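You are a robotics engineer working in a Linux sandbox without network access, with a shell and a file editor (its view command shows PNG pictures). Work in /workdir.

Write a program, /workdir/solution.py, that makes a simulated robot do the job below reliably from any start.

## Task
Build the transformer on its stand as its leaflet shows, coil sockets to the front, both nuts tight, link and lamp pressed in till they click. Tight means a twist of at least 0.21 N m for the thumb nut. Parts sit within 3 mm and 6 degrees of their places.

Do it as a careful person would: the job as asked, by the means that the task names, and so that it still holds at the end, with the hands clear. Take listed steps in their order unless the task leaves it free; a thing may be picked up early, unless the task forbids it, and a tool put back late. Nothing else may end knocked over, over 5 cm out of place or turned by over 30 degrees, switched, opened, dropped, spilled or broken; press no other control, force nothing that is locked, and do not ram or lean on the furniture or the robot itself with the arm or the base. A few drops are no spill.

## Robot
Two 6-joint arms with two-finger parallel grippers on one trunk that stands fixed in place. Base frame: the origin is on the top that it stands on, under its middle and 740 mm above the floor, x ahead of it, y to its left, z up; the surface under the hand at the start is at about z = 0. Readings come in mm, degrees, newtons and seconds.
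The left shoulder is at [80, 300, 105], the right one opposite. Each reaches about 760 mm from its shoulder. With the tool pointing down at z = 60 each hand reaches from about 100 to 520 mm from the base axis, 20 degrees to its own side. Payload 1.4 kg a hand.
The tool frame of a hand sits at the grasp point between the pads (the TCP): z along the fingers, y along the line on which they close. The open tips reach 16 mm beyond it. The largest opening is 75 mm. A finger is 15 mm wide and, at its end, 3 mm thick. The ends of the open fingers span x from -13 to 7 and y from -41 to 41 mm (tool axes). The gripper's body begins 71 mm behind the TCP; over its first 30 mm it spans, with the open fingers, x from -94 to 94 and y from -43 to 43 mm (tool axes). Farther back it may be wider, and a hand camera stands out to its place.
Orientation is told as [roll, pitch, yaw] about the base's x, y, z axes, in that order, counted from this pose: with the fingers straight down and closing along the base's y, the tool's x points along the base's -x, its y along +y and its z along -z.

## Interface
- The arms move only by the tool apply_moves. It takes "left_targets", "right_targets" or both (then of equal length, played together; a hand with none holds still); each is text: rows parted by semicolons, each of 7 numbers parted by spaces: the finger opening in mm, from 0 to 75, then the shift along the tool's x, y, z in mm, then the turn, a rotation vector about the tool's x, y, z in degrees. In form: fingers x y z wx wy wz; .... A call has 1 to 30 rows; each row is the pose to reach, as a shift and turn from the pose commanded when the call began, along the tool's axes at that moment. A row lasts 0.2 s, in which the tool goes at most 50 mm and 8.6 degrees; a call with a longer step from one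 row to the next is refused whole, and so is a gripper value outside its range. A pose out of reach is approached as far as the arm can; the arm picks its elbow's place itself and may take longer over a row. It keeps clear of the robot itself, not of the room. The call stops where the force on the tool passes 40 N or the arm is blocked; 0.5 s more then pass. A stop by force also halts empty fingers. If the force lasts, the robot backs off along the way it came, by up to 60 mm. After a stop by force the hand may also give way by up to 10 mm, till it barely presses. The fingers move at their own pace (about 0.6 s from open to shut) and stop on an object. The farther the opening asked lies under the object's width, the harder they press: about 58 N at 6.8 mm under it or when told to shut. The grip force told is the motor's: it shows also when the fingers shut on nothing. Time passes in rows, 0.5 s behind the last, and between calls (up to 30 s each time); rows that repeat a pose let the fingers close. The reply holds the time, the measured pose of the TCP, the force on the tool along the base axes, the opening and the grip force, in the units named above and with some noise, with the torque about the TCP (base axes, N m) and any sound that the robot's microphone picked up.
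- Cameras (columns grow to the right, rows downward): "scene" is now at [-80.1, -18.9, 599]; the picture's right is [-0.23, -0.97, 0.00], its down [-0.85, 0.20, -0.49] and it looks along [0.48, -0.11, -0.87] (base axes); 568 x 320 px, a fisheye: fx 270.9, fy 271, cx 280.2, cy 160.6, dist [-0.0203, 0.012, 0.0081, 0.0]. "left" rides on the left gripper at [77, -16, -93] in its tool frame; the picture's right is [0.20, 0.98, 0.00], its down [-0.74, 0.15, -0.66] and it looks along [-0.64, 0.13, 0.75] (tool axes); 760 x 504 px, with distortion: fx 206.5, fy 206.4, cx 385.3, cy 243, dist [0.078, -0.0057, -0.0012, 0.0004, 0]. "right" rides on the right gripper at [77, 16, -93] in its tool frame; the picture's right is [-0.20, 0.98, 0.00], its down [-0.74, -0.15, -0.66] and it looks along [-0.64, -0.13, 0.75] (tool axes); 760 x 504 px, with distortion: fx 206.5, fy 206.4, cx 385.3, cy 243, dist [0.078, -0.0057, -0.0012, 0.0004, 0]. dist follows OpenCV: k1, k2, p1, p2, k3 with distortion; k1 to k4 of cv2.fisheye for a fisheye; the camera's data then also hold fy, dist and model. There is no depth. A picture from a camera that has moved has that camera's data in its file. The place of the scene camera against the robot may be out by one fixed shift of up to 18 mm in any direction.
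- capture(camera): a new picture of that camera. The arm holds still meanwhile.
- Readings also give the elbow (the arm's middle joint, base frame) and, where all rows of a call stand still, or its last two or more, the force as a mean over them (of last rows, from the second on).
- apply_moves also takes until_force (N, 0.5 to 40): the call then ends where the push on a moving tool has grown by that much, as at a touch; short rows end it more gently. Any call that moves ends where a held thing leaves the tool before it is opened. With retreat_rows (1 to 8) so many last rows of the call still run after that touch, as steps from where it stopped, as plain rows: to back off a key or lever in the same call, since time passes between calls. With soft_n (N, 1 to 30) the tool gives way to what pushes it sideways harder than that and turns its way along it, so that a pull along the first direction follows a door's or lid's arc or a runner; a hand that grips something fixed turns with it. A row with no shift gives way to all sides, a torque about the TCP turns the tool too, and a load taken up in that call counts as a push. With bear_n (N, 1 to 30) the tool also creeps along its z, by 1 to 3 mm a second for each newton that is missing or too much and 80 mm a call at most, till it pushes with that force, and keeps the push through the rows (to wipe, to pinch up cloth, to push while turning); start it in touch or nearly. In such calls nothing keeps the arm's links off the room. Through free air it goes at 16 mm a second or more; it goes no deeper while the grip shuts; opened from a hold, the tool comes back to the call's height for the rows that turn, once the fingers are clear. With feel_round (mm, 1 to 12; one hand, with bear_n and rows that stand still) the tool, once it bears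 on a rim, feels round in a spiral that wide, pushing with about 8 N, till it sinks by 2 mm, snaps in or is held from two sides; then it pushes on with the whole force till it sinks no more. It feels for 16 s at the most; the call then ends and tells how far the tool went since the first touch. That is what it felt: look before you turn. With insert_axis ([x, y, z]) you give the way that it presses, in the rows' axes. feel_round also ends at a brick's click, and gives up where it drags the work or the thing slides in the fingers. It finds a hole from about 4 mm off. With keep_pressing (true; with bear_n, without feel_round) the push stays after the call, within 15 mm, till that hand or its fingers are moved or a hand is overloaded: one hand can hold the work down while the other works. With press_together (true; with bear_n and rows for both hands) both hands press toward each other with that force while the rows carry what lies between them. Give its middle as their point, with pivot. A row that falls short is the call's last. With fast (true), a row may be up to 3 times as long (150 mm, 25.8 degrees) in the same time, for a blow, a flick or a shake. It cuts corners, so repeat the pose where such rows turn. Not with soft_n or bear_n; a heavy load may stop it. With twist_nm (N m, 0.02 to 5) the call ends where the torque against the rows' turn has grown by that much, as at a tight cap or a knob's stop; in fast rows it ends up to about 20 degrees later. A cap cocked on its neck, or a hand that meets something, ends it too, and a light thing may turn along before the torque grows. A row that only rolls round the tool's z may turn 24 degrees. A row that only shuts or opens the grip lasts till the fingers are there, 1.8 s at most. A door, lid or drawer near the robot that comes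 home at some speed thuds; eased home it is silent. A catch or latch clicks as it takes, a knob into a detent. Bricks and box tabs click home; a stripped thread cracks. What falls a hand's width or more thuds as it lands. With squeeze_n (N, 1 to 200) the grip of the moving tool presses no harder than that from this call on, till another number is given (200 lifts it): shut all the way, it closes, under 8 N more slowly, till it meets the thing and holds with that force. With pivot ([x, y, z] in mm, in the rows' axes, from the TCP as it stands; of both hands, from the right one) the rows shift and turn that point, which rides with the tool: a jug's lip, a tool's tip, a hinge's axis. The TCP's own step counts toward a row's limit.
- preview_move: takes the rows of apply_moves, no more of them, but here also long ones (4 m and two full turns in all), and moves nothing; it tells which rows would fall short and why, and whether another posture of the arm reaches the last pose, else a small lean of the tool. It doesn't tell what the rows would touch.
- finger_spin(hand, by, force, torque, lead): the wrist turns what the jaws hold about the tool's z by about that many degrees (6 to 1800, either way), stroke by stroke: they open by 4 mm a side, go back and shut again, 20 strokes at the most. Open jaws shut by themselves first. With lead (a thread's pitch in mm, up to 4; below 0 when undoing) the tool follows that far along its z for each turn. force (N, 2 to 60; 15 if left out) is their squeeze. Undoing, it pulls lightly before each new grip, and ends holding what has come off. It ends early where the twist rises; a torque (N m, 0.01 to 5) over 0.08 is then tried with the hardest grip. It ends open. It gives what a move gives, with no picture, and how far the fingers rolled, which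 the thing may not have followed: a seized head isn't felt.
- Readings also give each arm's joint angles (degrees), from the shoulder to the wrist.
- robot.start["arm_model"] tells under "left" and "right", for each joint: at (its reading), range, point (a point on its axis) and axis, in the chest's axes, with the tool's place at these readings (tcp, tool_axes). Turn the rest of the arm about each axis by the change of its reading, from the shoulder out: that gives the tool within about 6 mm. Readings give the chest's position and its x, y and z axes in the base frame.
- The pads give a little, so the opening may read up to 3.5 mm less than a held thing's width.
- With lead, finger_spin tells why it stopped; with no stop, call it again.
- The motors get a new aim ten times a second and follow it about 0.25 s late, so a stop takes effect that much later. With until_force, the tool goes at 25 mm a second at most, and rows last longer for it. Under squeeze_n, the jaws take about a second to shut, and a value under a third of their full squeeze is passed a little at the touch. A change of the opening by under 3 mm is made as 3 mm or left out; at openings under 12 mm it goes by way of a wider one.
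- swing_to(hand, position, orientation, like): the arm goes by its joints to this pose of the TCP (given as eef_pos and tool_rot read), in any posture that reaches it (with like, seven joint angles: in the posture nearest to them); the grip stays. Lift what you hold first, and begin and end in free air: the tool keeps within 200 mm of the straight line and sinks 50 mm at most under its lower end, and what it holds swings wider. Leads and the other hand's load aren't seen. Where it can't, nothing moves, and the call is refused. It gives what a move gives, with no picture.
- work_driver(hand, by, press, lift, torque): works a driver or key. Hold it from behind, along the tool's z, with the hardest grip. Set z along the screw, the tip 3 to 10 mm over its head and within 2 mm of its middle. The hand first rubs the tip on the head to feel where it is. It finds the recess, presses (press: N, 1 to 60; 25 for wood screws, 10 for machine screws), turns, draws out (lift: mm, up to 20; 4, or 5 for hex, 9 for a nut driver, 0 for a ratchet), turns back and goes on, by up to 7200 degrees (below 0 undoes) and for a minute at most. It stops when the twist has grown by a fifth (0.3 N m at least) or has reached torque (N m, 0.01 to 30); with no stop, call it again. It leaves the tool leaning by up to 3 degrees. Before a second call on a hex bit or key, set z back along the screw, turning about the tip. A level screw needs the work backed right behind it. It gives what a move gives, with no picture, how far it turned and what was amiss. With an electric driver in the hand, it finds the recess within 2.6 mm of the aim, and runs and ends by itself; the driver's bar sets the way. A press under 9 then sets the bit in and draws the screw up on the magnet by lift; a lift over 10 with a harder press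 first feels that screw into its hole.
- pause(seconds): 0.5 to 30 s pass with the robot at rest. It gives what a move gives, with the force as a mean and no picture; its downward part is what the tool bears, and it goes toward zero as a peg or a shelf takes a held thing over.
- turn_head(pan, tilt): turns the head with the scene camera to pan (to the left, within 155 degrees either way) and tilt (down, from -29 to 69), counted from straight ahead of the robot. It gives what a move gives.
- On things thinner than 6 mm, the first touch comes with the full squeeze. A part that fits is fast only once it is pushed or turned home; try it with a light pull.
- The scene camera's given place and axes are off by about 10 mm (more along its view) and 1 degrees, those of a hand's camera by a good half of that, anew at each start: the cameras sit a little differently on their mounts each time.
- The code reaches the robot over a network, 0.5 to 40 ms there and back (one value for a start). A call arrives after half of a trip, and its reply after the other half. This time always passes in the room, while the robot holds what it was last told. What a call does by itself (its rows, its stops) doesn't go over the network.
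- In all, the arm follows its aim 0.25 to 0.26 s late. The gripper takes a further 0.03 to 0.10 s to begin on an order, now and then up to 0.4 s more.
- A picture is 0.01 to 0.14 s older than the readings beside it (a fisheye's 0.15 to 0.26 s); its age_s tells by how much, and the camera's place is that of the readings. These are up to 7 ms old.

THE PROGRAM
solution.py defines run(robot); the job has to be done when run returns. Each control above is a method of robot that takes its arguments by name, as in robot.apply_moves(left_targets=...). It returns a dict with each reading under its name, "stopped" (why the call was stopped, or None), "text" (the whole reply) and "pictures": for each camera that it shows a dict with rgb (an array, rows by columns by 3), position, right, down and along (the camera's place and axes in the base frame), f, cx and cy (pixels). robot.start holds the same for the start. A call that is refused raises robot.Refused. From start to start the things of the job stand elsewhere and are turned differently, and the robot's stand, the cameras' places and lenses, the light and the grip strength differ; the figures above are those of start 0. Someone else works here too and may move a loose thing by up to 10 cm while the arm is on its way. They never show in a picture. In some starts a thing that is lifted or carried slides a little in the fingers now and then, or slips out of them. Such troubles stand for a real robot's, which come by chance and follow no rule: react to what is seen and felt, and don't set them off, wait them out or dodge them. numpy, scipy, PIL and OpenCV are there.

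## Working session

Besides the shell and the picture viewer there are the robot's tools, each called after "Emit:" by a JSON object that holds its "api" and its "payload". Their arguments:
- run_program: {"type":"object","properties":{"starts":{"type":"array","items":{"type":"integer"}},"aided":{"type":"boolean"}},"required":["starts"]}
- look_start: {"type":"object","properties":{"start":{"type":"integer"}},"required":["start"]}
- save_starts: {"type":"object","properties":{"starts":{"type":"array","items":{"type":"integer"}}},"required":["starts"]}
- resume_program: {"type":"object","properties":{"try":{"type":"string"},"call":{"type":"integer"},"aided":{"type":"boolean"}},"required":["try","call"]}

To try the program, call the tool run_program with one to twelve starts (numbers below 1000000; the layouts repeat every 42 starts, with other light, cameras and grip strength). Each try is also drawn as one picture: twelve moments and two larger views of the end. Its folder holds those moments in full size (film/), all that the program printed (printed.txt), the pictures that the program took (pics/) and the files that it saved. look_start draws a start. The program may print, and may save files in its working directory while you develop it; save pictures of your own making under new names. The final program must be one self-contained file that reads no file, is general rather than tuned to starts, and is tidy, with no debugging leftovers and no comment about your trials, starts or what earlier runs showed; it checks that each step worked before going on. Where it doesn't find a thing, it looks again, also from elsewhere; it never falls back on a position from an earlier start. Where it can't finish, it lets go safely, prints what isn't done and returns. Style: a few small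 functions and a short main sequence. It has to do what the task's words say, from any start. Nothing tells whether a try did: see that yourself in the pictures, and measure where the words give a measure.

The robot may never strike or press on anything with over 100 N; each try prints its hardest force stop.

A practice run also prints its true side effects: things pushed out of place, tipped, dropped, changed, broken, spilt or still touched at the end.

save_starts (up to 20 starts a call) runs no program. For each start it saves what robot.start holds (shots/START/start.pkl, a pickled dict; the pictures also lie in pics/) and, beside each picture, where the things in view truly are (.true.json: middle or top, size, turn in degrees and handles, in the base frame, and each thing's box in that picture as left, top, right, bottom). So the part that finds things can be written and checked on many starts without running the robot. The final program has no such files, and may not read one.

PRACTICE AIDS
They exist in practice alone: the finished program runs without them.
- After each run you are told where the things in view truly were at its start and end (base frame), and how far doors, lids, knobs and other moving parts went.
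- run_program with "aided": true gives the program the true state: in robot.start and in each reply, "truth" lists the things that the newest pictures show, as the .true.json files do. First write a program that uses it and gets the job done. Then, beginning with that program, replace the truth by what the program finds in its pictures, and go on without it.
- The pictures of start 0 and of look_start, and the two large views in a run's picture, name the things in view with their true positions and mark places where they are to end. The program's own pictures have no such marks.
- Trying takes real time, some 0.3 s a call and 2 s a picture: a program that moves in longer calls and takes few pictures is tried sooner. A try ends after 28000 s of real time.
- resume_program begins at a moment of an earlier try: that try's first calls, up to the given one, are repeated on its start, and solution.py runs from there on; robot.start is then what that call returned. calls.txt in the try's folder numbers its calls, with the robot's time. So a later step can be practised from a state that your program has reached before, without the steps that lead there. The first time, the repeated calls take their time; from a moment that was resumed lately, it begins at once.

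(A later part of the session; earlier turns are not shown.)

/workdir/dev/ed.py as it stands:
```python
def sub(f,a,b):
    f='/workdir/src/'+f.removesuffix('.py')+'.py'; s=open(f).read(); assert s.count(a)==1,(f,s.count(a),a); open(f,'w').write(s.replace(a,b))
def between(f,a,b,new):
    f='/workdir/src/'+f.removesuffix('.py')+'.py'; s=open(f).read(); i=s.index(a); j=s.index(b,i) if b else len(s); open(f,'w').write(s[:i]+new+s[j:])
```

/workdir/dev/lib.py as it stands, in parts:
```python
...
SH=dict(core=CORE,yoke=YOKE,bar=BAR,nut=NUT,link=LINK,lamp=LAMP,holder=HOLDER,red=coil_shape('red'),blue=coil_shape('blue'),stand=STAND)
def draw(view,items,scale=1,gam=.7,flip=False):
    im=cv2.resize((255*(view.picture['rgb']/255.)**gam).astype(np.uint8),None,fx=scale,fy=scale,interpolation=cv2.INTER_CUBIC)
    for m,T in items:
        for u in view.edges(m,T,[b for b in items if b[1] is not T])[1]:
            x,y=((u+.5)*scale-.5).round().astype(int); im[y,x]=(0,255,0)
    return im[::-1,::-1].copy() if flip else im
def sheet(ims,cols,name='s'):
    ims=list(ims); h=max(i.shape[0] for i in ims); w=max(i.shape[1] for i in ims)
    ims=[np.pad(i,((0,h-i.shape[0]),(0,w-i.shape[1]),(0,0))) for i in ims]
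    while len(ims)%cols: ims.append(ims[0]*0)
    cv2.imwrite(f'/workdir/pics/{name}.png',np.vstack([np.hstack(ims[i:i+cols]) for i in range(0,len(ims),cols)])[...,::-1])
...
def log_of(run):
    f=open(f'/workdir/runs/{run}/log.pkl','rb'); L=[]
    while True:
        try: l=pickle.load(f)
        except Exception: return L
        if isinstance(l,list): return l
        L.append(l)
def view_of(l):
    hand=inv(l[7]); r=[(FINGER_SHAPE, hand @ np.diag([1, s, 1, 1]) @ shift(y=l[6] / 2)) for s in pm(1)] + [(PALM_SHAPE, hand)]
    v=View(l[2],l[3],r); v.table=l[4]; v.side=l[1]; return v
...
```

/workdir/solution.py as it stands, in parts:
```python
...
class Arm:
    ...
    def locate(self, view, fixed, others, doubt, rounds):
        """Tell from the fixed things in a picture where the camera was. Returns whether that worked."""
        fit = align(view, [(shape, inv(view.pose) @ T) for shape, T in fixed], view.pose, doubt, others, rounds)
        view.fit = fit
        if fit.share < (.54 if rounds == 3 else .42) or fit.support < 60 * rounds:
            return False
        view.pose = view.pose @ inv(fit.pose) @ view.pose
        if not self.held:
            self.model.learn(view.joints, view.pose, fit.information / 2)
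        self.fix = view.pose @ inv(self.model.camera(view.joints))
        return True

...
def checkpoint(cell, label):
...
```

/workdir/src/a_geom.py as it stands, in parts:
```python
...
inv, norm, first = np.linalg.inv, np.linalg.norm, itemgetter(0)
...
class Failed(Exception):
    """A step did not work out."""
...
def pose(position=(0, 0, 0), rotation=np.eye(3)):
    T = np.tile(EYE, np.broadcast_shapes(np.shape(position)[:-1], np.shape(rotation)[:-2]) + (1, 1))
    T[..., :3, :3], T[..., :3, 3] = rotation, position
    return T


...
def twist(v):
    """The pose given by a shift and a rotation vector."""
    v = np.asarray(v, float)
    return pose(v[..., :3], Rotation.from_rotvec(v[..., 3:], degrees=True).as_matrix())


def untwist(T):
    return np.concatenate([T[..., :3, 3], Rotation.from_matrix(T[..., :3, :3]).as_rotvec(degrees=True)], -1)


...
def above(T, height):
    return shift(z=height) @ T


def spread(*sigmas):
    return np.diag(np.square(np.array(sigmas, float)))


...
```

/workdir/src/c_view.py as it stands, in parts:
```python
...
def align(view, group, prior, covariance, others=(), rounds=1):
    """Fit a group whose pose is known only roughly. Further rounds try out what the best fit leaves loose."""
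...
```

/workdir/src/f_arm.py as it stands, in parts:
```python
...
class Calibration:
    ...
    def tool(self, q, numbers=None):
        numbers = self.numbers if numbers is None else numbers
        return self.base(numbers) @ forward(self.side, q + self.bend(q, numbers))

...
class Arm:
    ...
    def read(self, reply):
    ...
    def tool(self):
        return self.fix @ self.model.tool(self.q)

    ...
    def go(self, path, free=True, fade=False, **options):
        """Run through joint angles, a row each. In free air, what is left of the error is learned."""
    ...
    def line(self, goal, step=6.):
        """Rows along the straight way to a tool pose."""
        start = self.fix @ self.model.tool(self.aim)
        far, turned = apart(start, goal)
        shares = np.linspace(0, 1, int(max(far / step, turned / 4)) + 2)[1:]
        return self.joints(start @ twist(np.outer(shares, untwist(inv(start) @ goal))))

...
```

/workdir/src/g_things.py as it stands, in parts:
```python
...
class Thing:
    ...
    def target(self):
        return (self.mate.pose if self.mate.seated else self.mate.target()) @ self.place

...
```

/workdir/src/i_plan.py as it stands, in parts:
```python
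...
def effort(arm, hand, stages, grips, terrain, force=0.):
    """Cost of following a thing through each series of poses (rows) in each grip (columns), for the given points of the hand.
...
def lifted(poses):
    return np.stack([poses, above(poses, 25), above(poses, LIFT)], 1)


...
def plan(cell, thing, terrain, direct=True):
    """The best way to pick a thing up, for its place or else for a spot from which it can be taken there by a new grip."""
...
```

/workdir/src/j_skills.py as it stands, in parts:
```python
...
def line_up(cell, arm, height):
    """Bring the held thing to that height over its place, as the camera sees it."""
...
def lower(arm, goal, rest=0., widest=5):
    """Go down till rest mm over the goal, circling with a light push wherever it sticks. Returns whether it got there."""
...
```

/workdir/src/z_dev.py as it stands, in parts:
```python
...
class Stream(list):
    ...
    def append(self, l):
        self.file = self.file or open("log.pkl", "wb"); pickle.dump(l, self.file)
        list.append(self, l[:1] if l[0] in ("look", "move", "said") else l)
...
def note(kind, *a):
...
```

```bash
cd /workdir && ls runs/029_start30 && grep -n "" runs/029_start30/notes.txt | sed -n '/plan yoke/,$p' | cut -c1-170 | head -120
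```

```text
calls.txt
ck_blue.pkl
ck_core.pkl
ck_mishap188.pkl
ck_mishap256.pkl
ck_mishap257.pkl
ck_mishap258.pkl
ck_mishap259.pkl
ck_red.pkl
ck_survey.pkl
film
film.png
log.pkl
notes.txt
pics
printed.txt
prof
solution.py
150:plan yoke 16.0 right 0 [-1.    0.    0.    0.    0.38 -0.92 -0.   -4.02 19.7 ] 0.0 True
151:look 34 right 0.00 0 fix [0. 0. 0.]
152:track yoke 0.78 100 0.95 [-0.01 -0.72 -0.47  0.07 -0.27 -0.45]
153:settle 0 [-1.03  0.08 -1.04]
154:look 35 right 0.00 0 fix [0. 0. 0.]
155:track yoke 0.72 89 0.98 [ 0.01  0.4   0.05 -0.11 -0.02  0.03]
156:settle 1 [ 0.29 -0.96  0.64]
157:settle 4 [-0.24 -0.42  0.4 ]
158:width 19.7
159:grip 0.76 [ 0.01 -0.11  0.45  0.23  0.12 -0.08]
160:look 36 right 0.00 0 fix [0. 0. 0.]
161:suits 4.371256501823764
162:grip 0.55 [ 4.69  0.09  0.71 -0.01 -1.27 -0.03]
163:look 37 right 0.61 403 fix [ 0.23 -0.45 -0.15]
164:miss [-0.23 -5.16  5.41 -0.26 -5.16  6.12]
165:settle 1 [-1.32  0.33 -0.74 -1.46  0.33 -0.78]
166:grip 0.61 [ 1.02 -0.03 -1.   -0.31  0.28  0.32]
167:look 38 right 0.58 380 fix [ 0.07 -0.5  -0.28]
168:miss [-1.65 -1.12 -0.23 -1.7  -1.12 -0.41]
169:settle 1 [-0.13 -0.05 -0.79 -0.03 -0.05 -0.63]
170:lower 2.3 0 [ 0.06 -0.15  2.3 ]
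171:lower -2.0 0 [0.73 0.21 1.64]
172:inserted yoke 0
173:look 39 right 0.62 414 fix [ 0.11 -0.34 -0.1 ]
174:track yoke 0.66 84 0.81 [ 0.96  4.6   0.3  -0.12 -0.1   0.03]
175:seated yoke [ 0.96  4.6   0.3  -0.12 -0.1   0.03]
176:mishap the yoke is not seen to sit in its place
177:ck mishap188 188
178:plan yoke 22.0 left 0 [ 1.   -0.    0.   -0.   -0.61 -0.79  0.    7.61 19.92] 0.0 True
179:look 40 left 0.67 345 fix [-0.29  0.03  0.12]
180:track yoke 0.64 65 0.92 [-0.19  0.45 -0.19  0.07 -0.08  0.35]
181:settle 1 [-0.1   0.1  -0.48]
182:look 41 left 0.59 363 fix [-0.22  0.15 -0.1 ]
183:track yoke 0.65 47 0.95 [-0.29  0.01  0.03 -0.    0.    0.61]
184:settle 4 [ 0.64 -0.75  1.58]
185:settle 2 [-0.48  0.35 -0.64]
186:width 19.7
187:grip 0.64 [ 0.04  0.01  0.14 -0.05  0.26  0.08]
188:look 42 left 0.62 357 fix [ 0.12  0.12 -0.6 ]
189:suits 5.7341336453128555
190:grip 0.56 [-0.14  0.01 -0.24 -0.14 -0.4   0.09]
191:look 43 left 0.50 291 fix [ 0.    0.79 -0.85]
192:miss [-0.97  0.51  8.   -1.03  0.51  8.14]
193:settle 0 [-0.21 -0.08 -1.21 -0.23 -0.08 -1.2 ]
194:grip 0.51 [ 0.07  0.03 -0.23 -0.   -0.27 -0.13]
195:look 44 left 0.53 292 fix [ 0.01  0.61 -0.52]
196:miss [-0.15 -0.18 -0.57 -0.27 -0.18 -0.78]
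197:settle 1 [-0.05  0.    0.49  0.05  0.    0.36]
198:lower 3.4 0 [-0.03  0.06  3.4 ]
199:lower -2.0 0 [ 0.36 -0.56  2.4 ]
200:lower -0.6 1 [ 1.38 -1.31  2.68]
201:lower -2.0 1 [ 1.11 -1.07  1.48]
202:grip 0.66 [-1.23 -0.34 -1.94 -0.99 -3.31 -0.44]
203:look 45 left 0.52 281 fix [ 0.01  0.63 -0.62]
204:miss [ 0.54 -0.56  5.62 -0.09 -0.63  3.3 ]
205:settle 1 [-0.2  -0.33  3.04 -0.22 -0.33  2.91]
206:grip 0.51 [ 0.13  0.01  0.19 -0.31  0.24 -0.04]
207:look 46 left 0.54 298 fix [ 0.14  0.53 -0.32]
208:miss [ 0.1  -0.38  3.03 -0.01 -0.38  3.02]
209:settle 9 [ 1.1  -1.65  1.72  1.27 -1.65  1.37]
210:grip 0.59 [ 0.01  0.02 -0.03 -0.06 -0.03 -0.06]
211:look 47 left 0.54 296 fix [0.24 0.05 0.3 ]
212:miss [ 1.3  -2.13  2.4   1.37 -2.14  1.99]
213:settle 9 [0.04 0.05 1.6  0.03 0.05 1.59]
214:grip 0.5 [ 0.12  0.01  0.2   0.04 -0.   -0.1 ]
215:look 48 left 0.52 291 fix [ 0.38 -0.48  1.22]
216:miss [ 0.2  -0.54  2.38  0.15 -0.54  2.25]
217:settle 1 [-0.36  0.12 -0.42 -0.34  0.12 -0.42]
218:lower 2.6 0 [-0.29  0.12  2.58]
219:lower -2.0 0 [0.29 0.8  3.04]
220:lower -0.4 1 [0.21 0.6  2.42]
221:lower -2.0 1 [0.3  0.81 2.84]
222:lower -1.1 2 [-0.05  0.77  2.42]
223:lower -1.6 3 [0.12 0.97 2.82]
224:lower -2.1 4 [-0.5   1.48  3.1 ]
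225:lower -2.6 5 [-0.46  2.67  3.19]
226:grip 0.68 [ -8.27  -0.07 -12.3   -0.29   4.82  -0.1 ]
227:look 49 left 0.49 290 fix [ 0.76 -0.19  0.77]
228:miss [ 0.26  4.95 12.97 -0.13  4.79 16.57]
229:mishap something is in the left hand's way
230:ck mishap256 256
231:suits inf
232:mishap there is no room to put the yoke down
233:ck mishap257 257
234:suits inf
235:mishap there is no room to put the yoke down
236:ck mishap258 258
237:suits inf
238:mishap there is no room to put the yoke down
239:ck mishap259 259
240:suits inf
241:mishap there is no room to put the yoke down
242:ck mishap259 259
```

```bash
cd /workdir && cat dev/lib.py | head -60; ls runs | tr '\n' ' '
```

```text
import glob,pickle,json,sys,time
for _f in sorted(glob.glob('/workdir/src/[a-y]_*.py')): exec(compile(open(_f).read(),_f,'exec'))
np.set_printoptions(precision=2,suppress=True,linewidth=170)
def load(s): return pickle.load(open(f'/workdir/shots/{s}/start.pkl','rb'))
def truth_pose(x):
    n=x['name']; c=x['centre']; y=x.get('yaw',0)
    kind=[k for k in('core','coil','yoke','bar','nut','link','lamp','holder') if k in n.split()]
    if not kind: return None
    kind=kind[0]; T=pose(c)@turn(2,y-90)
    if kind=='coil': return n.split()[0],pose((c[0],c[1],c[2]-23))@turn(2,y+90)@shift(10.5,0,0)
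    if x['tilt']>45: T=T@turn(1,90)
    T=T@shift(0,0,-x['size'][2]/2)
    if kind=='nut': T[2,3]-=.5
    return kind,T
def truth(s):
    out={}
    for f in sorted(glob.glob(f'/workdir/shots/{s}/pics/*.true.json')):
        for x in json.load(open(f))['things']:
            p=truth_pose(x)
            if p: out[(p[0],tuple(x['centre']))]=p
    return list(out.values())
SH=dict(core=CORE,yoke=YOKE,bar=BAR,nut=NUT,link=LINK,lamp=LAMP,holder=HOLDER,red=coil_shape('red'),blue=coil_shape('blue'),stand=STAND)
def draw(view,items,scale=1,gam=.7,flip=False):
    im=cv2.resize((255*(view.picture['rgb']/255.)**gam).astype(np.uint8),None,fx=scale,fy=scale,interpolation=cv2.INTER_CUBIC)
    for m,T in items:
        for u in view.edges(m,T,[b for b in items if b[1] is not T])[1]:
            x,y=((u+.5)*scale-.5).round().astype(int); im[y,x]=(0,255,0)
    return im[::-1,::-1].copy() if flip else im
def sheet(ims,cols,name='s'):
    ims=list(ims); h=max(i.shape[0] for i in ims); w=max(i.shape[1] for i in ims)
    ims=[np.pad(i,((0,h-i.shape[0]),(0,w-i.shape[1]),(0,0))) for i in ims]
    while len(ims)%cols: ims.append(ims[0]*0)
    cv2.imwrite(f'/workdir/pics/{name}.png',np.vstack([np.hstack(ims[i:i+cols]) for i in range(0,len(ims),cols)])[...,::-1])
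STANDS=pickle.load(open('/workdir/dev/stands.pkl','rb'))
def true_stand(s):
    p=STANDS[s%42][:2,3]; return shift(round((p[0]-335.5)/50)*50+335.5,round((p[1]+70)/50)*50-70,0)
def log_of(run):
    f=open(f'/workdir/runs/{run}/log.pkl','rb'); L=[]
    while True:
        try: l=pickle.load(f)
        except Exception: return L
        if isinstance(l,list): return l
        L.append(l)
def view_of(l):
    hand=inv(l[7]); r=[(FINGER_SHAPE, hand @ np.diag([1, s, 1, 1]) @ shift(y=l[6] / 2)) for s in pm(1)] + [(PALM_SHAPE, hand)]
    v=View(l[2],l[3],r); v.table=l[4]; v.side=l[1]; return v
def survey_of(run):
    L=log_of(run); end=[l for l in L if l[0]=='end'][0]; V=[view_of(l) for l in L if l[0]=='look' and l[8]]
    for v,p in zip(V,end[3]): v.pose=p
    s=int(run.split('start')[1]); W=end[1]@inv(true_stand(s))
    return V,end[1],[(k,W@T) for k,T in truth(s%42)],end
def cell_of(run,label):
    g=globals(); src=open('/workdir/src/z_dev.py').read(); 
    if 'restore' not in g:
        exec(src[src.index('def restore'):src.index('def truth_pose')],g)
    class R: pass
    return restore(R,f'/workdir/runs/{run}/ck_{label}.pkl')
def note(*a): pass
002_start1 005_start0 006_start24 007_start24 008_start1 008_start11 008_start16 009_start18 009_start21 009_start31 009_start36 009_start5 009_start6 010_start1 010_start3 010_start36 010_start5 011_start3 012_start3 013_start3 014_start36 015_start36 016_start36 017_start11 017_start36 017_start40 017_start5 017_start7 017_start9 018_start11 018_start36 018_start40 018_start5 018_start7 018_start9 019_start11 020_start0 020_start11 020_start15 020_start16 020_start18 020_start3 020_start36 020_start4 020_start40 020_start5 020_start7 020_start9 021_start36 022_start36 023_start36 024_start36 025_start1 025_start11 025_start15 025_start18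 025_start21 025_start3 025_start33 025_start35 025_start4 025_start40 025_start7 025_start8 026_start4 027_start0 027_start10 027_start11 027_start12 027_start13 027_start14 027_start16 027_start17 027_start2 027_start5 027_start6 027_start9 028_start10 029_start19 029_start20 029_start22 029_start23 029_start24 029_start25 029_start26 029_start27 029_start28 029_start29 029_start30 029_start31 030_start16 030_start23 
```

```bash
cd /workdir && export OMP_NUM_THREADS=1 OPENBLAS_NUM_THREADS=1 && cat > dev/a1.py <<'E'
exec(open('/workdir/dev/lib.py').read())
import os
for run in sorted(os.listdir('/workdir/runs')):
    if run[:3] not in ('025','027','029') or not os.path.exists(f'/workdir/runs/{run}/log.pkl'): continue
    L=log_of(run); prev=None
    for i,l in enumerate(L):
        if l[0]=='width': prev=None; n=0
        if l[0]=='grip':
            look=next(x for x in L[i:] if x[0]=='look'); tool=look[3]@inv(look[7])
            d=l[2]; w=tool[:3,:3]@d[:3]
            if norm(d[:3])>2.5 or norm(d[3:])>6: print(run,look[11][0],'n',n,'prev',prev,'share',l[1],'world',w.round(1),'rot',d[3:].round(1))
            prev=l[1]; n+=1
E
python dev/a1.py
```

```text
025_start1 link n 2 prev 0.56 share 0.54 world [-0.2  0.2  2.8] rot [-0.6  4.4  0.1]
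025_start11 red coil n 0 prev None share 0.63 world [-0.7 -1.2  0.2] rot [-9.1  0.1  0.1]
025_start11 link n 2 prev 0.51 share 0.54 world [-0.1  0.1  2.9] rot [-0.2  3.7 -0.1]
025_start15 lamp n 0 prev None share 0.6 world [ 3.7  0.8 -2.5] rot [-0.  -2.2 -0.1]
025_start18 core n 0 prev None share 0.8 world [-0.1 -0.3  2.7] rot [-0.5 -0.2 -0.1]
025_start18 blue coil n 1 prev 0.57 share 0.61 world [-0.  -1.1 -3.1] rot [ 0.2 -3.   0.2]
025_start18 clamp bar n 1 prev 0.79 share 0.82 world [ 0.4  1.3 -2.6] rot [-0.2 -3.3 -0.1]
025_start21 clamp bar n 1 prev 0.66 share 0.7 world [-0.1  0.1 -3.8] rot [ 0.2 -0.2 -0.3]
025_start3 core n 1 prev 0.74 share 0.7 world [-0.7 -0.1 -2.7] rot [ 0.1  2.8 -0.2]
025_start3 right nut n 1 prev 0.54 share 0.4 world [0.3 0.5 2.6] rot [-0.1  1.4  0.1]
025_start3 right nut n 2 prev 0.4 share 0.45 world [ 0.1  0.2 -1.8] rot [-0.1  6.4  0. ]
025_start33 blue coil n 0 prev None share 0.59 world [ 1.2  0.4 -1.5] rot [-8.4 -0.1  0.5]
025_start4 core n 1 prev 0.76 share 0.69 world [-0.8 -0.  -3.7] rot [0.1 1.4 0.2]
025_start4 red coil n 3 prev 0.62 share 0.62 world [-0.  -0.  -6.5] rot [-0.  -0.2  0.5]
025_start7 clamp bar n 1 prev 0.61 share 0.85 world [-1.  -3.9 -1.8] rot [ 2.4 -2.3 -0.9]
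027_start0 red coil n 0 prev None share 0.54 world [ 0.8 -1.5  1.1] rot [-8.6  0.4  0.4]
027_start10 core n 1 prev 0.74 share 0.64 world [-0.6  0.  -3.1] rot [ 0.3  3.8 -0.4]
027_start10 clamp bar n 5 prev 0.42 share 0.51 world [-0.1 12.5  0.8] rot [ 0.6 -4.  -0.3]
027_start10 clamp bar n 7 prev 0.55 share 0.81 world [ 0.2 11.  -1. ] rot [ 0.3 -0.4  0.4]
027_start11 red coil n 0 prev None share 0.65 world [-1.3 -1.  -0.3] rot [-9.6  0.1  0.1]
027_start13 yoke n 3 prev 0.5 share 0.55 world [-0.1 -1.2 -2.5] rot [-0.  -0.9 -0. ]
027_start14 core n 1 prev 0.57 share 0.58 world [ 0.   0.1 -3.8] rot [ 0.2  1.4 -0.2]
027_start16 clamp bar n 0 prev None share 0.62 world [ 0.5 -0.7 -3.2] rot [-1.8 -0.9  0.7]
027_start17 blue coil n 1 prev 0.58 share 0.6 world [ 0.  -1.1 -5.4] rot [ 0.  -2.7  0.1]
029_start20 link n 0 prev None share 0.56 world [ 1.1  0.5 -5.5] rot [-2.6 -1.6  0. ]
029_start27 yoke n 1 prev 0.73 share 0.55 world [-0.1 -0.3 -2.8] rot [-0.6 -1.4 -0.1]
029_start27 right nut n 1 prev 0.74 share 0.55 world [ 2.2 -1.3 -2.4] rot [ 0.  -2.1  0. ]
029_start30 red coil n 1 prev 0.71 share 0.6 world [ 0.1  0.2 -4.3] rot [-0.2  3.1  0.2]
029_start30 yoke n 1 prev 0.76 share 0.55 world [-0.1 -4.1 -2.4] rot [-0.  -1.3 -0. ]
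029_start30 yoke n 7 prev 0.5 share 0.68 world [ 0.2 -0.1 14.8] rot [-0.3  4.8 -0.1]
```

```bash
cd /workdir && grep -n "" runs/027_start10/notes.txt | sed -n '/plan clamp bar/,/ck clamp/p' | cut -c1-150 | tail -95; grep -n "" runs/025_start7/notes.txt | sed -n '/plan clamp bar/,/ck clamp/p' | cut -c1-150 | tail -30
```

```text
66:track core 0.67 24 -0.23 [-0.    0.06 -0.01 -0.03 -0.02 -0.03]
67:miss [ 1.44  0.46 10.48  1.36  0.46 10.66]
68:settle 0 [-0.63  0.1  -0.18 -0.69  0.1  -0.2 ]
69:grip 0.69 [-0.03 -0.01  0.02  0.02  0.05 -0.03]
70:look 18 right 0.69 243 fix [ 0.29 -0.62 -0.29]
71:track core 0.76 31 0.24 [-0.01 -0.   -0.01 -0.02 -0.   -0.  ]
72:miss [-0.48 -0.02 -0.72 -0.59 -0.02 -0.64]
73:settle 7 [-0.52  0.35 -0.31 -0.52  0.35 -0.29]
74:lower 52.7 0 [-0.49  0.3  52.7 ]
75:lower 46.7 0 [ 0.71 -0.03 46.27]
76:lower 40.7 0 [ 0.35 -0.03 41.99]
77:lower 35.5 0 [ 0.47 -0.04 36.77]
78:lower 30.3 0 [ 0.48 -0.04 30.67]
79:lower 24.3 0 [ 0.15 -0.04 24.65]
80:lower 18.3 0 [ 0.23 -0.05 18.25]
81:lower 12.3 0 [ 0.33 -0.04 13.36]
82:lower 6.9 0 [ 0.29 -0.04  7.66]
83:lower 1.2 0 [ 0.43 -0.05  2.18]
84:lower -2.0 0 [ 0.36 -0.05  0.16]
85:inserted red coil 0
86:look 19 right 0.67 286 fix [ 0.15 -0.26 -0.2 ]
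87:track red coil 0.75 152 0.96 [ 0.33  0.32  0.39 -0.13 -0.04 -0.  ]
88:seated red coil [ 0.33  0.32  0.39 -0.13 -0.04 -0.  ]
89:ck red 77
90:plan blue coil 21.0 right 0 [ 1.  0.  0.  0.  0. -1.  0.  0. 42.] 0.0 True
91:look 20 right 0.60 134 fix [ 0.24 -0.06  0.13]
92:track blue coil 0.74 190 0.89 [ 0.39 -0.07  0.29 -0.23 -0.12  0.09]
93:settle 0 [-0.54 -0.57 -0.26]
94:look 21 right 0.52 99 fix [0.25 0.09 0.17]
95:track blue coil 0.66 174 0.88 [ 0.01 -0.38  0.07 -0.18 -0.06  0.1 ]
96:settle 0 [-0.01 -0.52 -0.19]
97:settle 3 [ 0.33 -0.15  0.49]
98:width 47.6
99:grip 0.58 [ 1.02 -0.06 -0.36 -0.01 -0.5  -0.15]
100:look 22 right 0.59 122 fix [ 0.75 -0.16  0.31]
101:suits 8.668957776257056
102:grip 0.6 [ 0.02  0.02 -0.04  0.01  0.15 -0.14]
103:look 23 right 0.69 310 fix [-0.3  -0.34  0.05]
104:track core 0.74 62 0.67 [-0.09 -0.02 -0.   -0.02 -0.    0.05]
105:miss [0.73 0.39 9.43 0.63 0.39 9.68]
106:settle 0 [0.45 0.4  1.94 0.38 0.4  1.9 ]
107:grip 0.59 [ 0.   -0.    0.01  0.02 -0.01 -0.02]
108:look 24 right 0.69 303 fix [-0.03 -0.3  -0.08]
109:track core 0.73 58 0.52 [-0.02 -0.03 -0.01 -0.01 -0.    0.02]
110:miss [0.7  0.55 1.79 0.65 0.55 1.79]
111:settle 5 [ 0.26  0.38 -0.33  0.12  0.38 -0.27]
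112:lower 52.7 0 [ 0.17  0.3  52.7 ]
113:lower 46.7 0 [ 0.37 -0.52 47.87]
114:lower 41.4 0 [ 0.19 -0.19 42.17]
115:lower 35.7 0 [ 0.22 -0.25 36.77]
116:lower 30.3 0 [ 0.11 -0.46 31.75]
117:lower 25.3 0 [ 0.22 -0.43 27.54]
118:lower 21.0 0 [ 0.44 -0.23 22.56]
119:lower 16.1 0 [ 0.24 -0.43 17.94]
120:lower 11.4 0 [ 0.35 -0.44 13.84]
121:lower 7.3 0 [ 0.26 -0.42  9.55]
122:lower 3.0 0 [ 0.26 -0.42  5.45]
123:lower -1.1 0 [-0.02 -0.36  0.85]
124:inserted blue coil 0
125:look 25 right 0.69 286 fix [ 0.11  0.11 -0.27]
126:track blue coil 0.67 169 0.86 [ 0.32 -0.06  0.28  0.29  0.01  0.24]
127:seated blue coil [ 0.32 -0.06  0.28  0.29  0.01  0.24]
128:ck blue 114
129:plan yoke 16.0 right 0 [ 1.   -0.    0.    0.    0.13 -0.99 -0.   -1.37 20.41] 0.0 True
130:look 26 right 0.51 202 fix [ 0.13 -0.17  0.13]
131:track yoke 0.58 78 0.9 [-0.23  0.98  0.27 -0.03  0.01 -0.06]
132:settle 0 [ 0.01 -0.54  0.5 ]
133:look 27 right 0.46 150 fix [0.2  0.15 0.11]
134:track yoke 0.68 95 0.89 [ 0.08  0.11  0.07 -0.07 -0.1  -0.01]
135:settle 0 [-0.05  0.18  0.3 ]
136:settle 0 [-0.14  0.69 -0.3 ]
137:width 19.6
138:grip 0.71 [-0.15  0.26 -0.44  0.14 -0.29  0.09]
139:look 28 right 0.53 210 fix [0.79 0.17 0.16]
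140:suits 5.3573391343613235
141:grip 0.66 [-0.07  0.1  -0.19 -0.15  0.31 -0.11]
142:look 29 right 0.64 370 fix [-0.21 -0.33 -0.19]
143:miss [ 0.25 -0.1   9.63  0.18 -0.1   9.87]
144:settle 0 [ 0.13  0.2  -0.07  0.05  0.2   0.03]
145:grip 0.66 [ 0.04  0.01 -0.09 -0.13  0.05 -0.01]
146:look 30 right 0.64 363 fix [-0.08 -0.26 -0.17]
147:miss [0.27 0.3  0.04 0.27 0.3  0.15]
148:lower 3.1 0 [0.23 0.25 3.09]
149:lower -2.0 0 [0.41 0.25 0.18]
150:inserted yoke 0
151:look 31 right 0.64 408 fix [ 0.17  0.09 -0.32]
152:track yoke 0.58 79 0.83 [ 0.31  0.28  0.06 -0.04 -0.03  0.17]
153:seated yoke [ 0.31  0.28  0.06 -0.04 -0.03  0.17]
154:ck yoke 132
155:plan clamp bar 38.0 right 0 [ 1.   0.   0.   0.   0.  -1.  -0.  -0.  18.5] 0.0 True
156:look 32 right 0.46 252 fix [-0.21  0.35  0.19]
157:track clamp bar 0.35 58 -0.28 [ 5.77 -0.08 -0.12  0.    0.01 -1.11]
161:plan clamp bar 39.0 right 0 [-1.    0.   -0.    0.    0.26 -0.97 -0.   -3.75 20.01] 0.0 True
162:look 33 right 0.43 335 fix [-0.   -0.07 -0.5 ]
163:track clamp bar 0.62 78 0.45 [-9.58  1.93  0.05 -0.01 -0.02  0.07]
137:settle 0 [ 0.39 -0.87  0.15]
138:look 28 right 0.00 0 fix [0. 0. 0.]
139:track yoke 0.7 94 0.96 [-0.02 -0.11 -0.15  0.03 -0.01  0.1 ]
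140:settle 0 [0.51 0.44 0.31]
141:settle 0 [-0.19  0.24 -0.38]
142:width 19.6
143:grip 0.81 [ 0.75 -0.11  2.1   0.22 -0.13 -0.07]
144:look 29 right 0.00 0 fix [0. 0. 0.]
145:suits 6.2469791371778305
146:grip 0.64 [ 0.04 -0.05  0.19 -0.15 -0.15 -0.04]
147:look 30 right 0.67 431 fix [-0.22 -0.19 -0.23]
148:miss [-0.7  -0.09  8.73 -0.6  -0.09  8.71]
149:settle 1 [-0.56 -0.32 -1.12 -0.62 -0.32 -1.14]
150:grip 0.65 [-0.11 -0.02  0.04  0.02  0.08 -0.01]
151:look 31 right 0.67 431 fix [ 0.12 -0.02 -0.64]
152:miss [-0.17 -0.04 -1.5  -0.24 -0.04 -1.59]
153:settle 3 [-0.01  0.15  0.15  0.27  0.15  0.19]
154:lower 3.2 0 [0.1  0.13 3.17]
155:lower -2.0 0 [ 0.03  0.15 -0.04]
156:inserted yoke 0
157:look 32 right 0.68 471 fix [ 0.31  0.07 -0.08]
158:track yoke 0.64 84 0.72 [-0.01  0.42 -0.04 -0.05 -0.05 -0.26]
159:seated yoke [-0.01  0.42 -0.04 -0.05 -0.05 -0.26]
160:ck yoke 131
161:plan clamp bar 37.0 right 0 [ 1.   -0.    0.    0.    0.26 -0.97 -0.   -3.75 20.01] 0.0 True
162:look 33 right 0.45 473 fix [ 0.04  0.13 -0.18]
163:track clamp bar 0.98 234 0.24 [-0.39 -0.8   0.18 -0.05  0.11 -0.17]
179:plan clamp bar 38.0 right 0 [-1.    0.    0.    0.    0.13 -0.99 -0.   -1.63 18.39] 0.0 True
180:look 37 right 0.44 475 fix [ 0.28  0.38 -0.01]
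181:track clamp bar 0.92 212 0.65 [-1.29  0.34 -0.7   0.06 -0.11 -0.19]
```

```bash
cd /workdir && sed -n '155,260p' runs/027_start10/notes.txt | cut -c1-150 | grep -v "^settle"; echo; sed -n '161,215p' runs/025_start7/notes.txt | cut -c1-150 | grep -v "^settle"
```

```text
plan clamp bar 38.0 right 0 [ 1.   0.   0.   0.   0.  -1.  -0.  -0.  18.5] 0.0 True
look 32 right 0.46 252 fix [-0.21  0.35  0.19]
track clamp bar 0.35 58 -0.28 [ 5.77 -0.08 -0.12  0.    0.01 -1.11]
mishap the clamp bar is not where it was
ck mishap134 134
find clamp bar 0.61 [ 460.29 -365.03   -1.21] 0
plan clamp bar 39.0 right 0 [-1.    0.   -0.    0.    0.26 -0.97 -0.   -3.75 20.01] 0.0 True
look 33 right 0.43 335 fix [-0.   -0.07 -0.5 ]
track clamp bar 0.62 78 0.45 [-9.58  1.93  0.05 -0.01 -0.02  0.07]
look 34 right 0.42 300 fix [-0.01 -0.08 -0.5 ]
track clamp bar 0.58 117 0.5 [-0.13  0.19  0.16 -0.01 -0.03 -0.03]
width 23.4
grip 0.34 [-0.07 -0.31  0.16 -0.19 -1.94 -0.7 ]
look 35 right 0.45 361 fix [ 0.05 -0.16 -1.6 ]
suits 24.19809326327796
grip 0.43 [-0.53  0.22 -0.53 -0.02  0.47  0.32]
look 36 right 0.69 302 fix [ 0.4  -0.02  0.34]
miss [-1.26 -0.91 11.8   0.72 -0.94 10.27]
grip 0.41 [-0.32  0.17 -0.55  0.06  0.32 -0.06]
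look 37 right 0.64 290 fix [ 0.44 -0.31  0.01]
miss [ 1.09 -0.33  0.23  0.37 -0.33 -0.41]
lower 31.5 0 [-0.27 -0.15 31.46]
lower 25.5 0 [ 1.22 -0.   30.65]
lower 27.6 1 [ 2.07  1.16 30.29]
lower 23.8 1 [ 1.77  1.14 30.08]
lower 26.6 2 [ 3.    2.   29.42]
lower 22.9 2 [ 2.6   2.16 29.47]
lower 25.4 3 [ 2.58  2.26 28.71]
lower 22.2 3 [ 2.41  2.28 28.71]
lower 24.2 4 [ 4.27  2.38 28.18]
lower 23.2 5 [ 3.55  1.51 27.26]
grip 0.42 [ 0.01  0.1  -0.4   0.16 -0.23 -0.12]
look 38 right 0.66 281 fix [ 0.38 -0.09 -0.06]
miss [0.51 2.38 0.87 0.03 2.36 3.13]
grip 0.42 [ 0.01  0.05 -0.09  0.1  -0.09 -0.05]
look 39 right 0.65 276 fix [0.3  0.25 0.54]
miss [ 0.15 -0.24  1.56  0.4  -0.24  1.63]
lower 31.5 0 [ 0.2   0.1  31.53]
lower 25.5 0 [-0.18  0.27 30.64]
lower 27.6 1 [ 0.94  0.74 30.15]
lower 23.7 1 [ 0.43  0.92 29.76]
lower 26.3 2 [ 1.22  1.38 29.51]
lower 23.0 2 [ 0.9   1.19 29.26]
lower 25.3 3 [ 0.62  2.17 28.52]
lower 22.0 3 [ 0.02  1.88 28.45]
lower 23.9 4 [ 2.61  2.61 27.49]
lower 22.5 5 [ 1.91  2.51 25.91]
lower 19.4 5 [ 0.61  1.91 25.3 ]
grip 0.51 [-12.36   0.29   2.19   0.63  -3.97  -0.29]
look 40 right 0.67 355 fix [0.71 0.06 0.05]
miss [-0.09 14.01 -4.62  0.24 13.6   6.51]
grip 0.55 [-0.05  0.12  0.08  0.99 -0.12 -0.21]
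look 41 right 0.73 352 fix [0.54 0.61 0.03]
miss [ 0.36  1.68 -0.17 -0.02  1.68  1.12]
lower 32.1 0 [-0.09 -0.2  32.07]
lower 26.1 0 [ 0.13 -0.14 29.78]
lower 26.8 1 [-0.17 -0.55 29.66]
lower 23.2 1 [-0.38 -0.17 29.7 ]
lower 26.2 2 [-0.41 -0.51 29.47]
lower 23.0 2 [-0.51 -0.77 29.48]
lower 25.5 3 [ 0.21 -1.67 29.62]
lower 25.0 4 [ 1.5  -3.6  29.52]
lower 24.5 5 [ 2.09 -3.39 29.26]
grip 0.81 [-10.69  -0.09   2.65   0.31  -0.4    0.4 ]
look 42 right 0.69 380 fix [ 1.03 -0.24  0.46]
miss [-0.84  8.7  -1.07  0.33  8.7  -1.75]
grip 0.82 [-0.19 -0.14  0.31 -0.23 -0.17  0.06]
look 43 right 0.66 354 fix [ 1.15 -0.03  0.34]
miss [ 0.77  0.36 -2.11  0.91  0.36 -2.14]
lower 31.7 0 [ 0.55  0.01 31.69]
lower 25.7 0 [ 0.23  0.25 27.86]
lower 21.4 0 [ 0.84  0.28 23.56]
lower 17.1 0 [ 0.55  0.27 18.87]
lower 12.4 0 [ 0.66  0.26 14.47]
lower 8.0 0 [0.47 0.26 9.38]
lower 2.9 0 [0.57 0.25 3.58]
lower -2.0 0 [0.76 0.17 0.74]
inserted clamp bar 3
look 44 right 0.65 390 fix [ 0.73 -0.13  0.34]
track clamp bar 0.85 178 0.34 [ 0.52  0.27  0.45  0.01 -0.07 -0.16]
seated clamp bar [ 0.52  0.27  0.45  0.01 -0.07 -0.16]
ck clamp 225
plan left nut 6.0 right 0 [-0.26  0.97  0.    0.37  0.1  -0.92 -4.62 -1.24 19.05] 0.0 True
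look 45 right 0.61 124 fix [0.12 0.19 0.39]
track left nut 0.78 51 0.91 [ 0.32 -0.18  0.29  0.06 -0.22 -0.03]
look 46 right 0.50 86 fix [0.09 0.31 0.2 ]
track left nut 0.79 51 0.92 [-0.06  0.21  0.11 -0.06 -0.04  0.01]
width 27.2
grip 0.78 [-0.41 -0.28 -0.6   0.12  0.42  0.03]
look 47 right 0.56 109 fix [ 0.03  0.01 -0.14]
suits 3.6373602413403394
grip 0.81 [-0.07 -0.1   0.02  0.09  0.39 -0.01]

plan clamp bar 37.0 right 0 [ 1.   -0.    0.    0.    0.26 -0.97 -0.   -3.75 20.01] 0.0 True
look 33 right 0.45 473 fix [ 0.04  0.13 -0.18]
track clamp bar 0.98 234 0.24 [-0.39 -0.8   0.18 -0.05  0.11 -0.17]
look 34 right 0.40 388 fix [ 0.03  0.15 -0.18]
track clamp bar 0.97 242 0.41 [ 0.31 -0.04  0.05 -0.07  0.11 -0.  ]
width 23.3
grip 0.86 [ 0.78  0.31  0.79  0.97 -1.19 -0.07]
look 35 right 0.47 487 fix [ 0.08  0.25 -1.5 ]
suits 22.7489009085307
said ['stopped in row 4 (right hand): the held thing left the tool; the commanded pose is now the measured one']
mishap the right arm was stopped: stopped in row 4 (right hand): the held thing left the tool; the commanded pose is now the measured one
ck mishap142 142
find clamp bar 0 None 0
look 36 right 0.61 451 fix [ 0.12 -0.01 -0.15]
find clamp bar 0.43 [ 471.45 -316.18   -0.02] 0
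plan clamp bar 38.0 right 0 [-1.    0.    0.    0.    0.13 -0.99 -0.   -1.63 18.39] 0.0 True
look 37 right 0.44 475 fix [ 0.28  0.38 -0.01]
track clamp bar 0.92 212 0.65 [-1.29  0.34 -0.7   0.06 -0.11 -0.19]
look 38 right 0.38 352 fix [ 0.29  0.4  -0.01]
track clamp bar 0.87 202 0.55 [ 0.05  0.12 -0.03  0.08 -0.09 -0.03]
width 23.3
grip 0.61 [ 0.48 -0.13  0.5   0.02 -0.24 -0.18]
look 39 right 0.41 440 fix [ 0.28  0.39 -0.01]
suits 24.172906925748777
grip 0.85 [ 4.08  0.99  1.25  2.35 -2.29 -0.85]
look 40 right 0.71 330 fix [0.01 0.02 0.16]
miss [-0.99 -1.8   4.45 -2.39 -1.99 11.77]
grip 0.86 [-0.    0.17 -0.1   0.43 -0.05 -0.07]
look 41 right 0.70 321 fix [ 0.49  0.49 -0.03]
miss [ 0.14 -0.67  0.69  0.12 -0.67  0.23]
lower 31.4 0 [ 0.23  0.04 31.41]
lower 25.4 0 [ 0.68 -0.09 26.21]
lower 19.7 0 [ 0.34 -0.02 19.83]
lower 13.7 0 [ 0.41 -0.22 13.52]
lower 7.7 0 [ 0.49 -0.2   7.52]
lower 1.7 0 [ 0.33 -0.01  5.09]
lower -1.4 0 [ 0.43 -0.06  4.78]
lower 1.8 1 [ 0.44 -0.14  4.87]
lower -1.7 1 [0.32 0.05 4.7 ]
lower 1.2 2 [0.39 0.54 4.59]
lower -1.9 2 [0.41 0.22 4.44]
lower 0.4 3 [0.8  0.94 4.21]
lower -0.3 4 [0.82 0.46 3.94]
lower -1.1 5 [ 1.36 -0.49  3.5 ]
grip 0.83 [ 0.01  0.05 -0.09  0.17 -0.02 -0.07]
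look 42 right 0.69 302 fix [ 0.85  0.11 -0.02]
miss [ 0.38  1.   -0.69  0.05  0.99  1.3 ]
```

```bash
cd /workdir && export OMP_NUM_THREADS=1 OPENBLAS_NUM_THREADS=1 && cat > dev/a2.py <<'E'
exec(open('/workdir/dev/lib.py').read())
NAME={'red coil':'red','blue coil':'blue','clamp bar':'bar','left nut':'nut','right nut':'nut'}
def shp(n): return SH[NAME.get(n,n)]
def trial(run,k):
    L=log_of(run); looks=[l for l in L if l[0]=='look']; l=looks[k]; prev=looks[k-1]
    i=[j for j,x in enumerate(L) if x is l][0]; g=[x for x in L[:i] if x[0]=='grip'][-1]
    grip=l[11][1]@twist(g[2])
    v=view_of(l); tool=v.pose@inv(l[7]); group=[(shp(l[11][0]),inv(grip))]; others=[(shp(n),T) for n,T in l[12]]
    sliding = np.outer(*[np.r_[tool[Z, :3] * [1, 0, 1], 0, 0, 0]] * 2)
    doubt = spread(.3,.2,.3,.3,.5,.3) + sliding / 2
    ims=[]
    for name,d,r in (('narrow',doubt,1),('slide',doubt+25*sliding+spread(0,0,0,0,3,0),2),('slide3',doubt+25*sliding+spread(0,0,0,0,3,0),3),('wide',doubt + spread(2.5, .5, 2.5, 1.5, 4, 1) + 25 * sliding,3)):
        f=align(v,group,tool,d,others,r); print(run,k,name,round(f.share,2),(f.pose-tool)[:3,3],untwist(inv(tool)@f.pose)[3:])
        ims.append(draw(v,[(group[0][0],f.pose@inv(grip))],2,.5)[300:900,400:1100])
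    return ims
sheet(trial('029_start30',37),2)
trial('029_start30',49)
E
python dev/a2.py
```

```text
029_start30 37 narrow 0.34 [-0.04 -0.   -0.07] [-0.    0.02  0.02]
029_start30 37 slide 0.54 [-0.03 -0.01 -2.73] [-0.    0.12  0.02]
029_start30 37 slide3 0.55 [-0.03 -0.01 -2.73] [0.   0.11 0.02]
029_start30 37 wide 0.57 [-0.14 -4.   -2.52] [-0.08 -1.33 -0.1 ]
029_start30 49 narrow 0.4 [-0.02 -0.    0.12] [-0.02 -0.07 -0.03]
029_start30 49 slide 0.53 [-0.14  0.03 -5.44] [-0.02 -2.81 -0.01]
029_start30 49 slide3 0.53 [-0.14  0.03 -5.44] [-0.02 -2.81 -0.01]
029_start30 49 wide 0.66 [ 0.22 -0.05 14.33] [-0.09  5.16 -0.17]
```

View /workdir/pics/s.png

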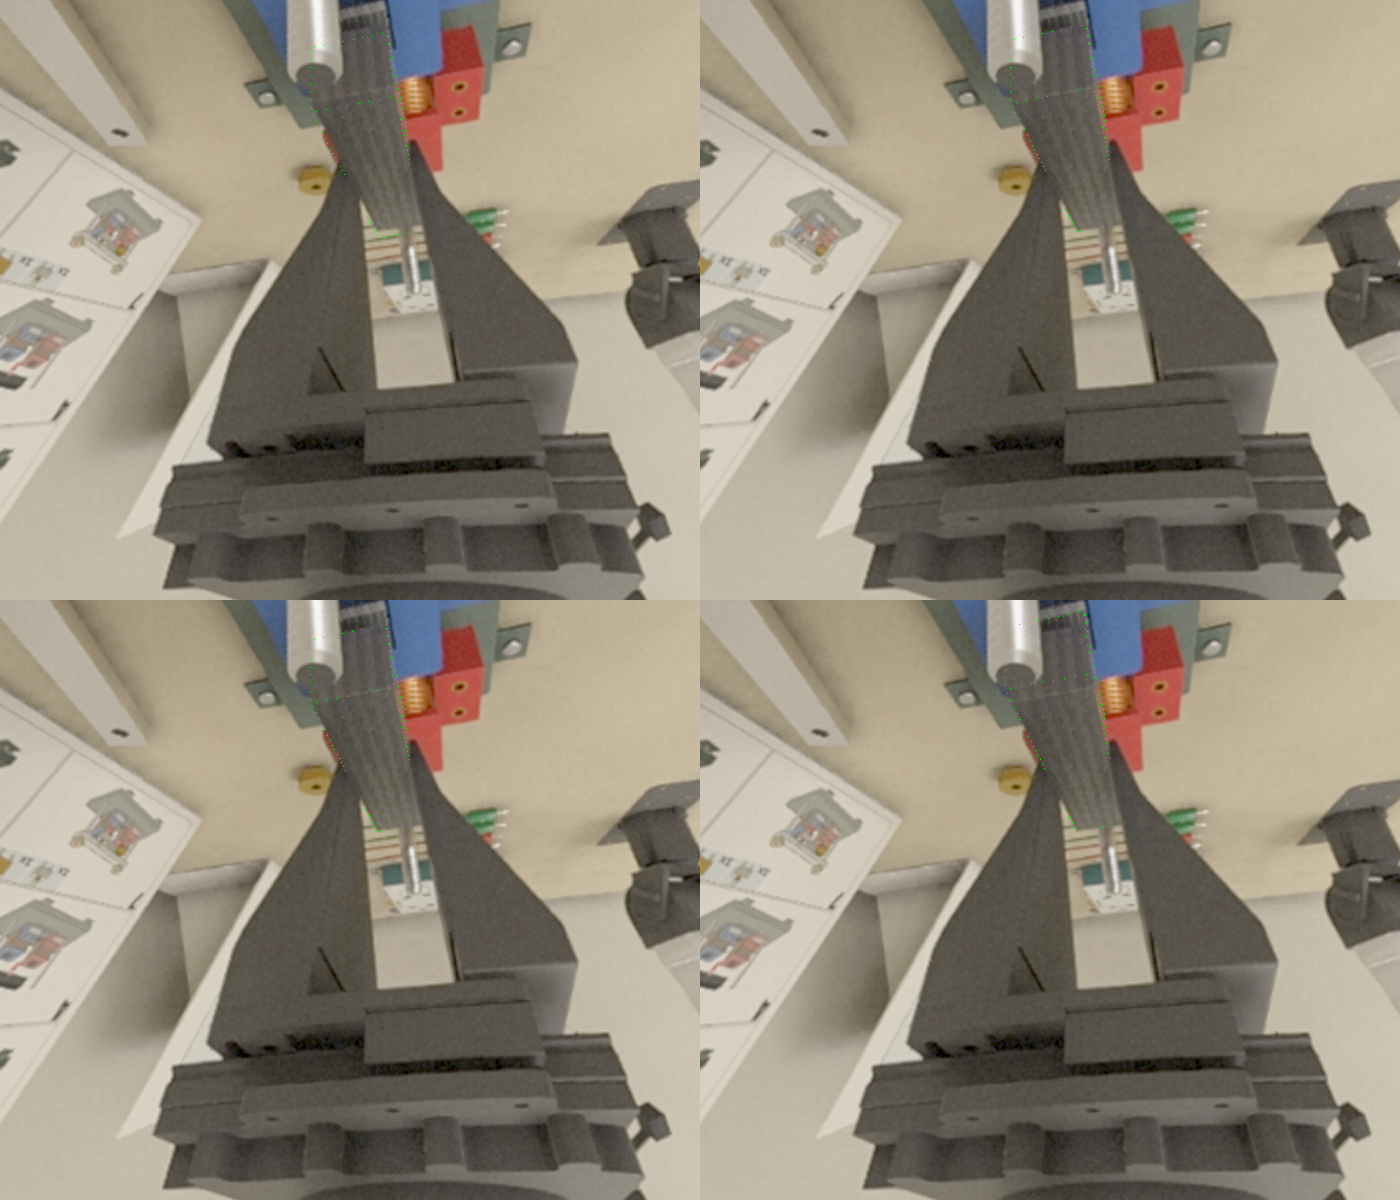

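```bash
cd /workdir && cat > /tmp/e.py <<'E'
exec(open('/workdir/dev/ed.py').read())
between('f_arm','''        doubt = self.grip_doubt + spread(.15''','''        before = self.grip''','''        doubt = narrow = self.grip_doubt + spread(.15, .1, .15, .1, .3, .1) + sliding / 2
        fit = align(view, group, tool, doubt, others)
        for wide in narrow + 25 * sliding + [spread(0, 0, 0, 0, 3, 0), spread(2.5, .5, 2.5, 1.5, 4, 1)] if fit.share < .5 else []:
            slid = align(view, group, tool, wide, others, 3)
            if slid.share > fit.share + .08 and (slid.pose - tool)[Z, 3] < 4:
                fit, doubt = slid, wide
''')
between('j_skills','''    for attempt in range(5):
        line_up''','''    arm.plan = arm.plan._replace(direct=False)
    raise Failed(f"the {thing.name} does not go''','''    for attempt in range(5):
        line_up(cell, arm, max(thing.entry, 2) + 3)
        goal = thing.target() @ arm.grip
        entered = lower(arm, goal, thing.proud, 5 if thing.entry else 0)
        off = (arm.tool() - goal)[:3, 3]
        if entered if thing.entry else off[Z] < 4 + attempt and norm(off[:2]) < 1.5 + attempt / 3:
            note("inserted", thing.name, attempt)
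            return
        arm.go(arm.line(above(goal, thing.entry + 7)))
''')
between('j_skills','''    cost = effort(arm, arm.plan.hold.hand, lifted(above(spots, 2.5))''','''    spot = spots[(cost''','''    cost = np.min([effort(arm, arm.plan.hold.hand, lifted(above(spots, gap)), arm.grip[None], terrain)[:, 0] + 200 * gap for gap in (2.5, 8, 16)], 0)
    if not np.isfinite(cost).any():
        raise Failed(f"there is no room to put the {thing.name} down")
''')
E
python /tmp/e.py; sed -n '/^def put_down/,/^def suits/p' src/j_skills.py
```

```text
def put_down(cell, arm):
    """Put the held thing on a free spot, if possible on one from which it is easy to take to its place."""
    thing, terrain = arm.held, cell.terrain()
    spots = free_spots(cell, thing, 400)
    cost = np.min([effort(arm, arm.plan.hold.hand, lifted(above(spots, gap)), arm.grip[None], terrain)[:, 0] + 200 * gap for gap in (2.5, 8, 16)], 0)
    if not np.isfinite(cost).any():
        raise Failed(f"there is no room to put the {thing.name} down")
    spot = spots[(cost + np.minimum(onward(cell, thing, spots), 500)).argmin()]
    cell.travel(arm, above(spot, LIFT) @ arm.grip)
    cell.look(arm)
    arm.settle(above(spot, 8) @ arm.grip, 2)
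    lower(arm, spot @ arm.grip, widest=0)
    let_go(arm)
    arm.rise(28)
    cell.check(arm, thing, 3)


def suits(cell, arm):
```

```bash
cd /workdir && cat > dev/final.py <<'E'
import glob,re,sys
src=''.join(open(f).read() for f in sorted(glob.glob('/workdir/src/[a-y]_*.py')))
out=[]
for line in src.split('\n'):
    s=line.strip()
    if s.startswith(('note(','checkpoint(')) or s.endswith('# dev'): continue
    out.append(line)
text='\n'.join(out).rstrip('\n')+'\n'
assert 'note(' not in text and 'checkpoint' not in text
open(sys.argv[1] if len(sys.argv)>1 else '/workdir/solution.py','w').write(text)
compile(text,'final','exec')
print(len(out),'lines; long:',sum(len(l)>130 for l in out))
E
cat > /tmp/e.py <<'E'
exec(open('/workdir/dev/ed.py').read())
sub('f_arm','        view.fit = fit\n','        view.fit = fit  # dev\n')
sub('f_arm','        before = self.grip\n','        before = self.grip  # dev\n')
E
python /tmp/e.py; python dev/final.py /tmp/final.py; python -m pyflakes /tmp/final.py; python -m pycodestyle --version; awk 'length>130{print FILENAME": "FNR": "length}' src/[a-y]_*.py | wc -l;  awk 'length>120{print FILENAME": "FNR": "length}' src/[a-y]_*.py | wc -l; cat runs/029_start31/printed.txt
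```

```text
1778 lines; long: 26
28
82

DONE
core[-0.1 0.4 -0.1] red[0.5 0.8 0.1] blue[ 0.4 -0.1 0.2] yoke[ 0.2 0.4 -0. ] clamp[0.8 0.4 0.3] left[0.3 0.3 0.1] right[-0.3 -0.1 0. ] link[-2.9 0.9 -1.1] lamp[-0.2 -0.9 -2.5] [0, 0, 0, 0, 0, 0, 0, 0, 0] 138/0.19 12/0.13 16/0.48 42/0.47 4/0.64 4/0.5
cpu 238 rss 500
python3.13: No module named pyflakes
python3.13: No module named pycodestyle
```

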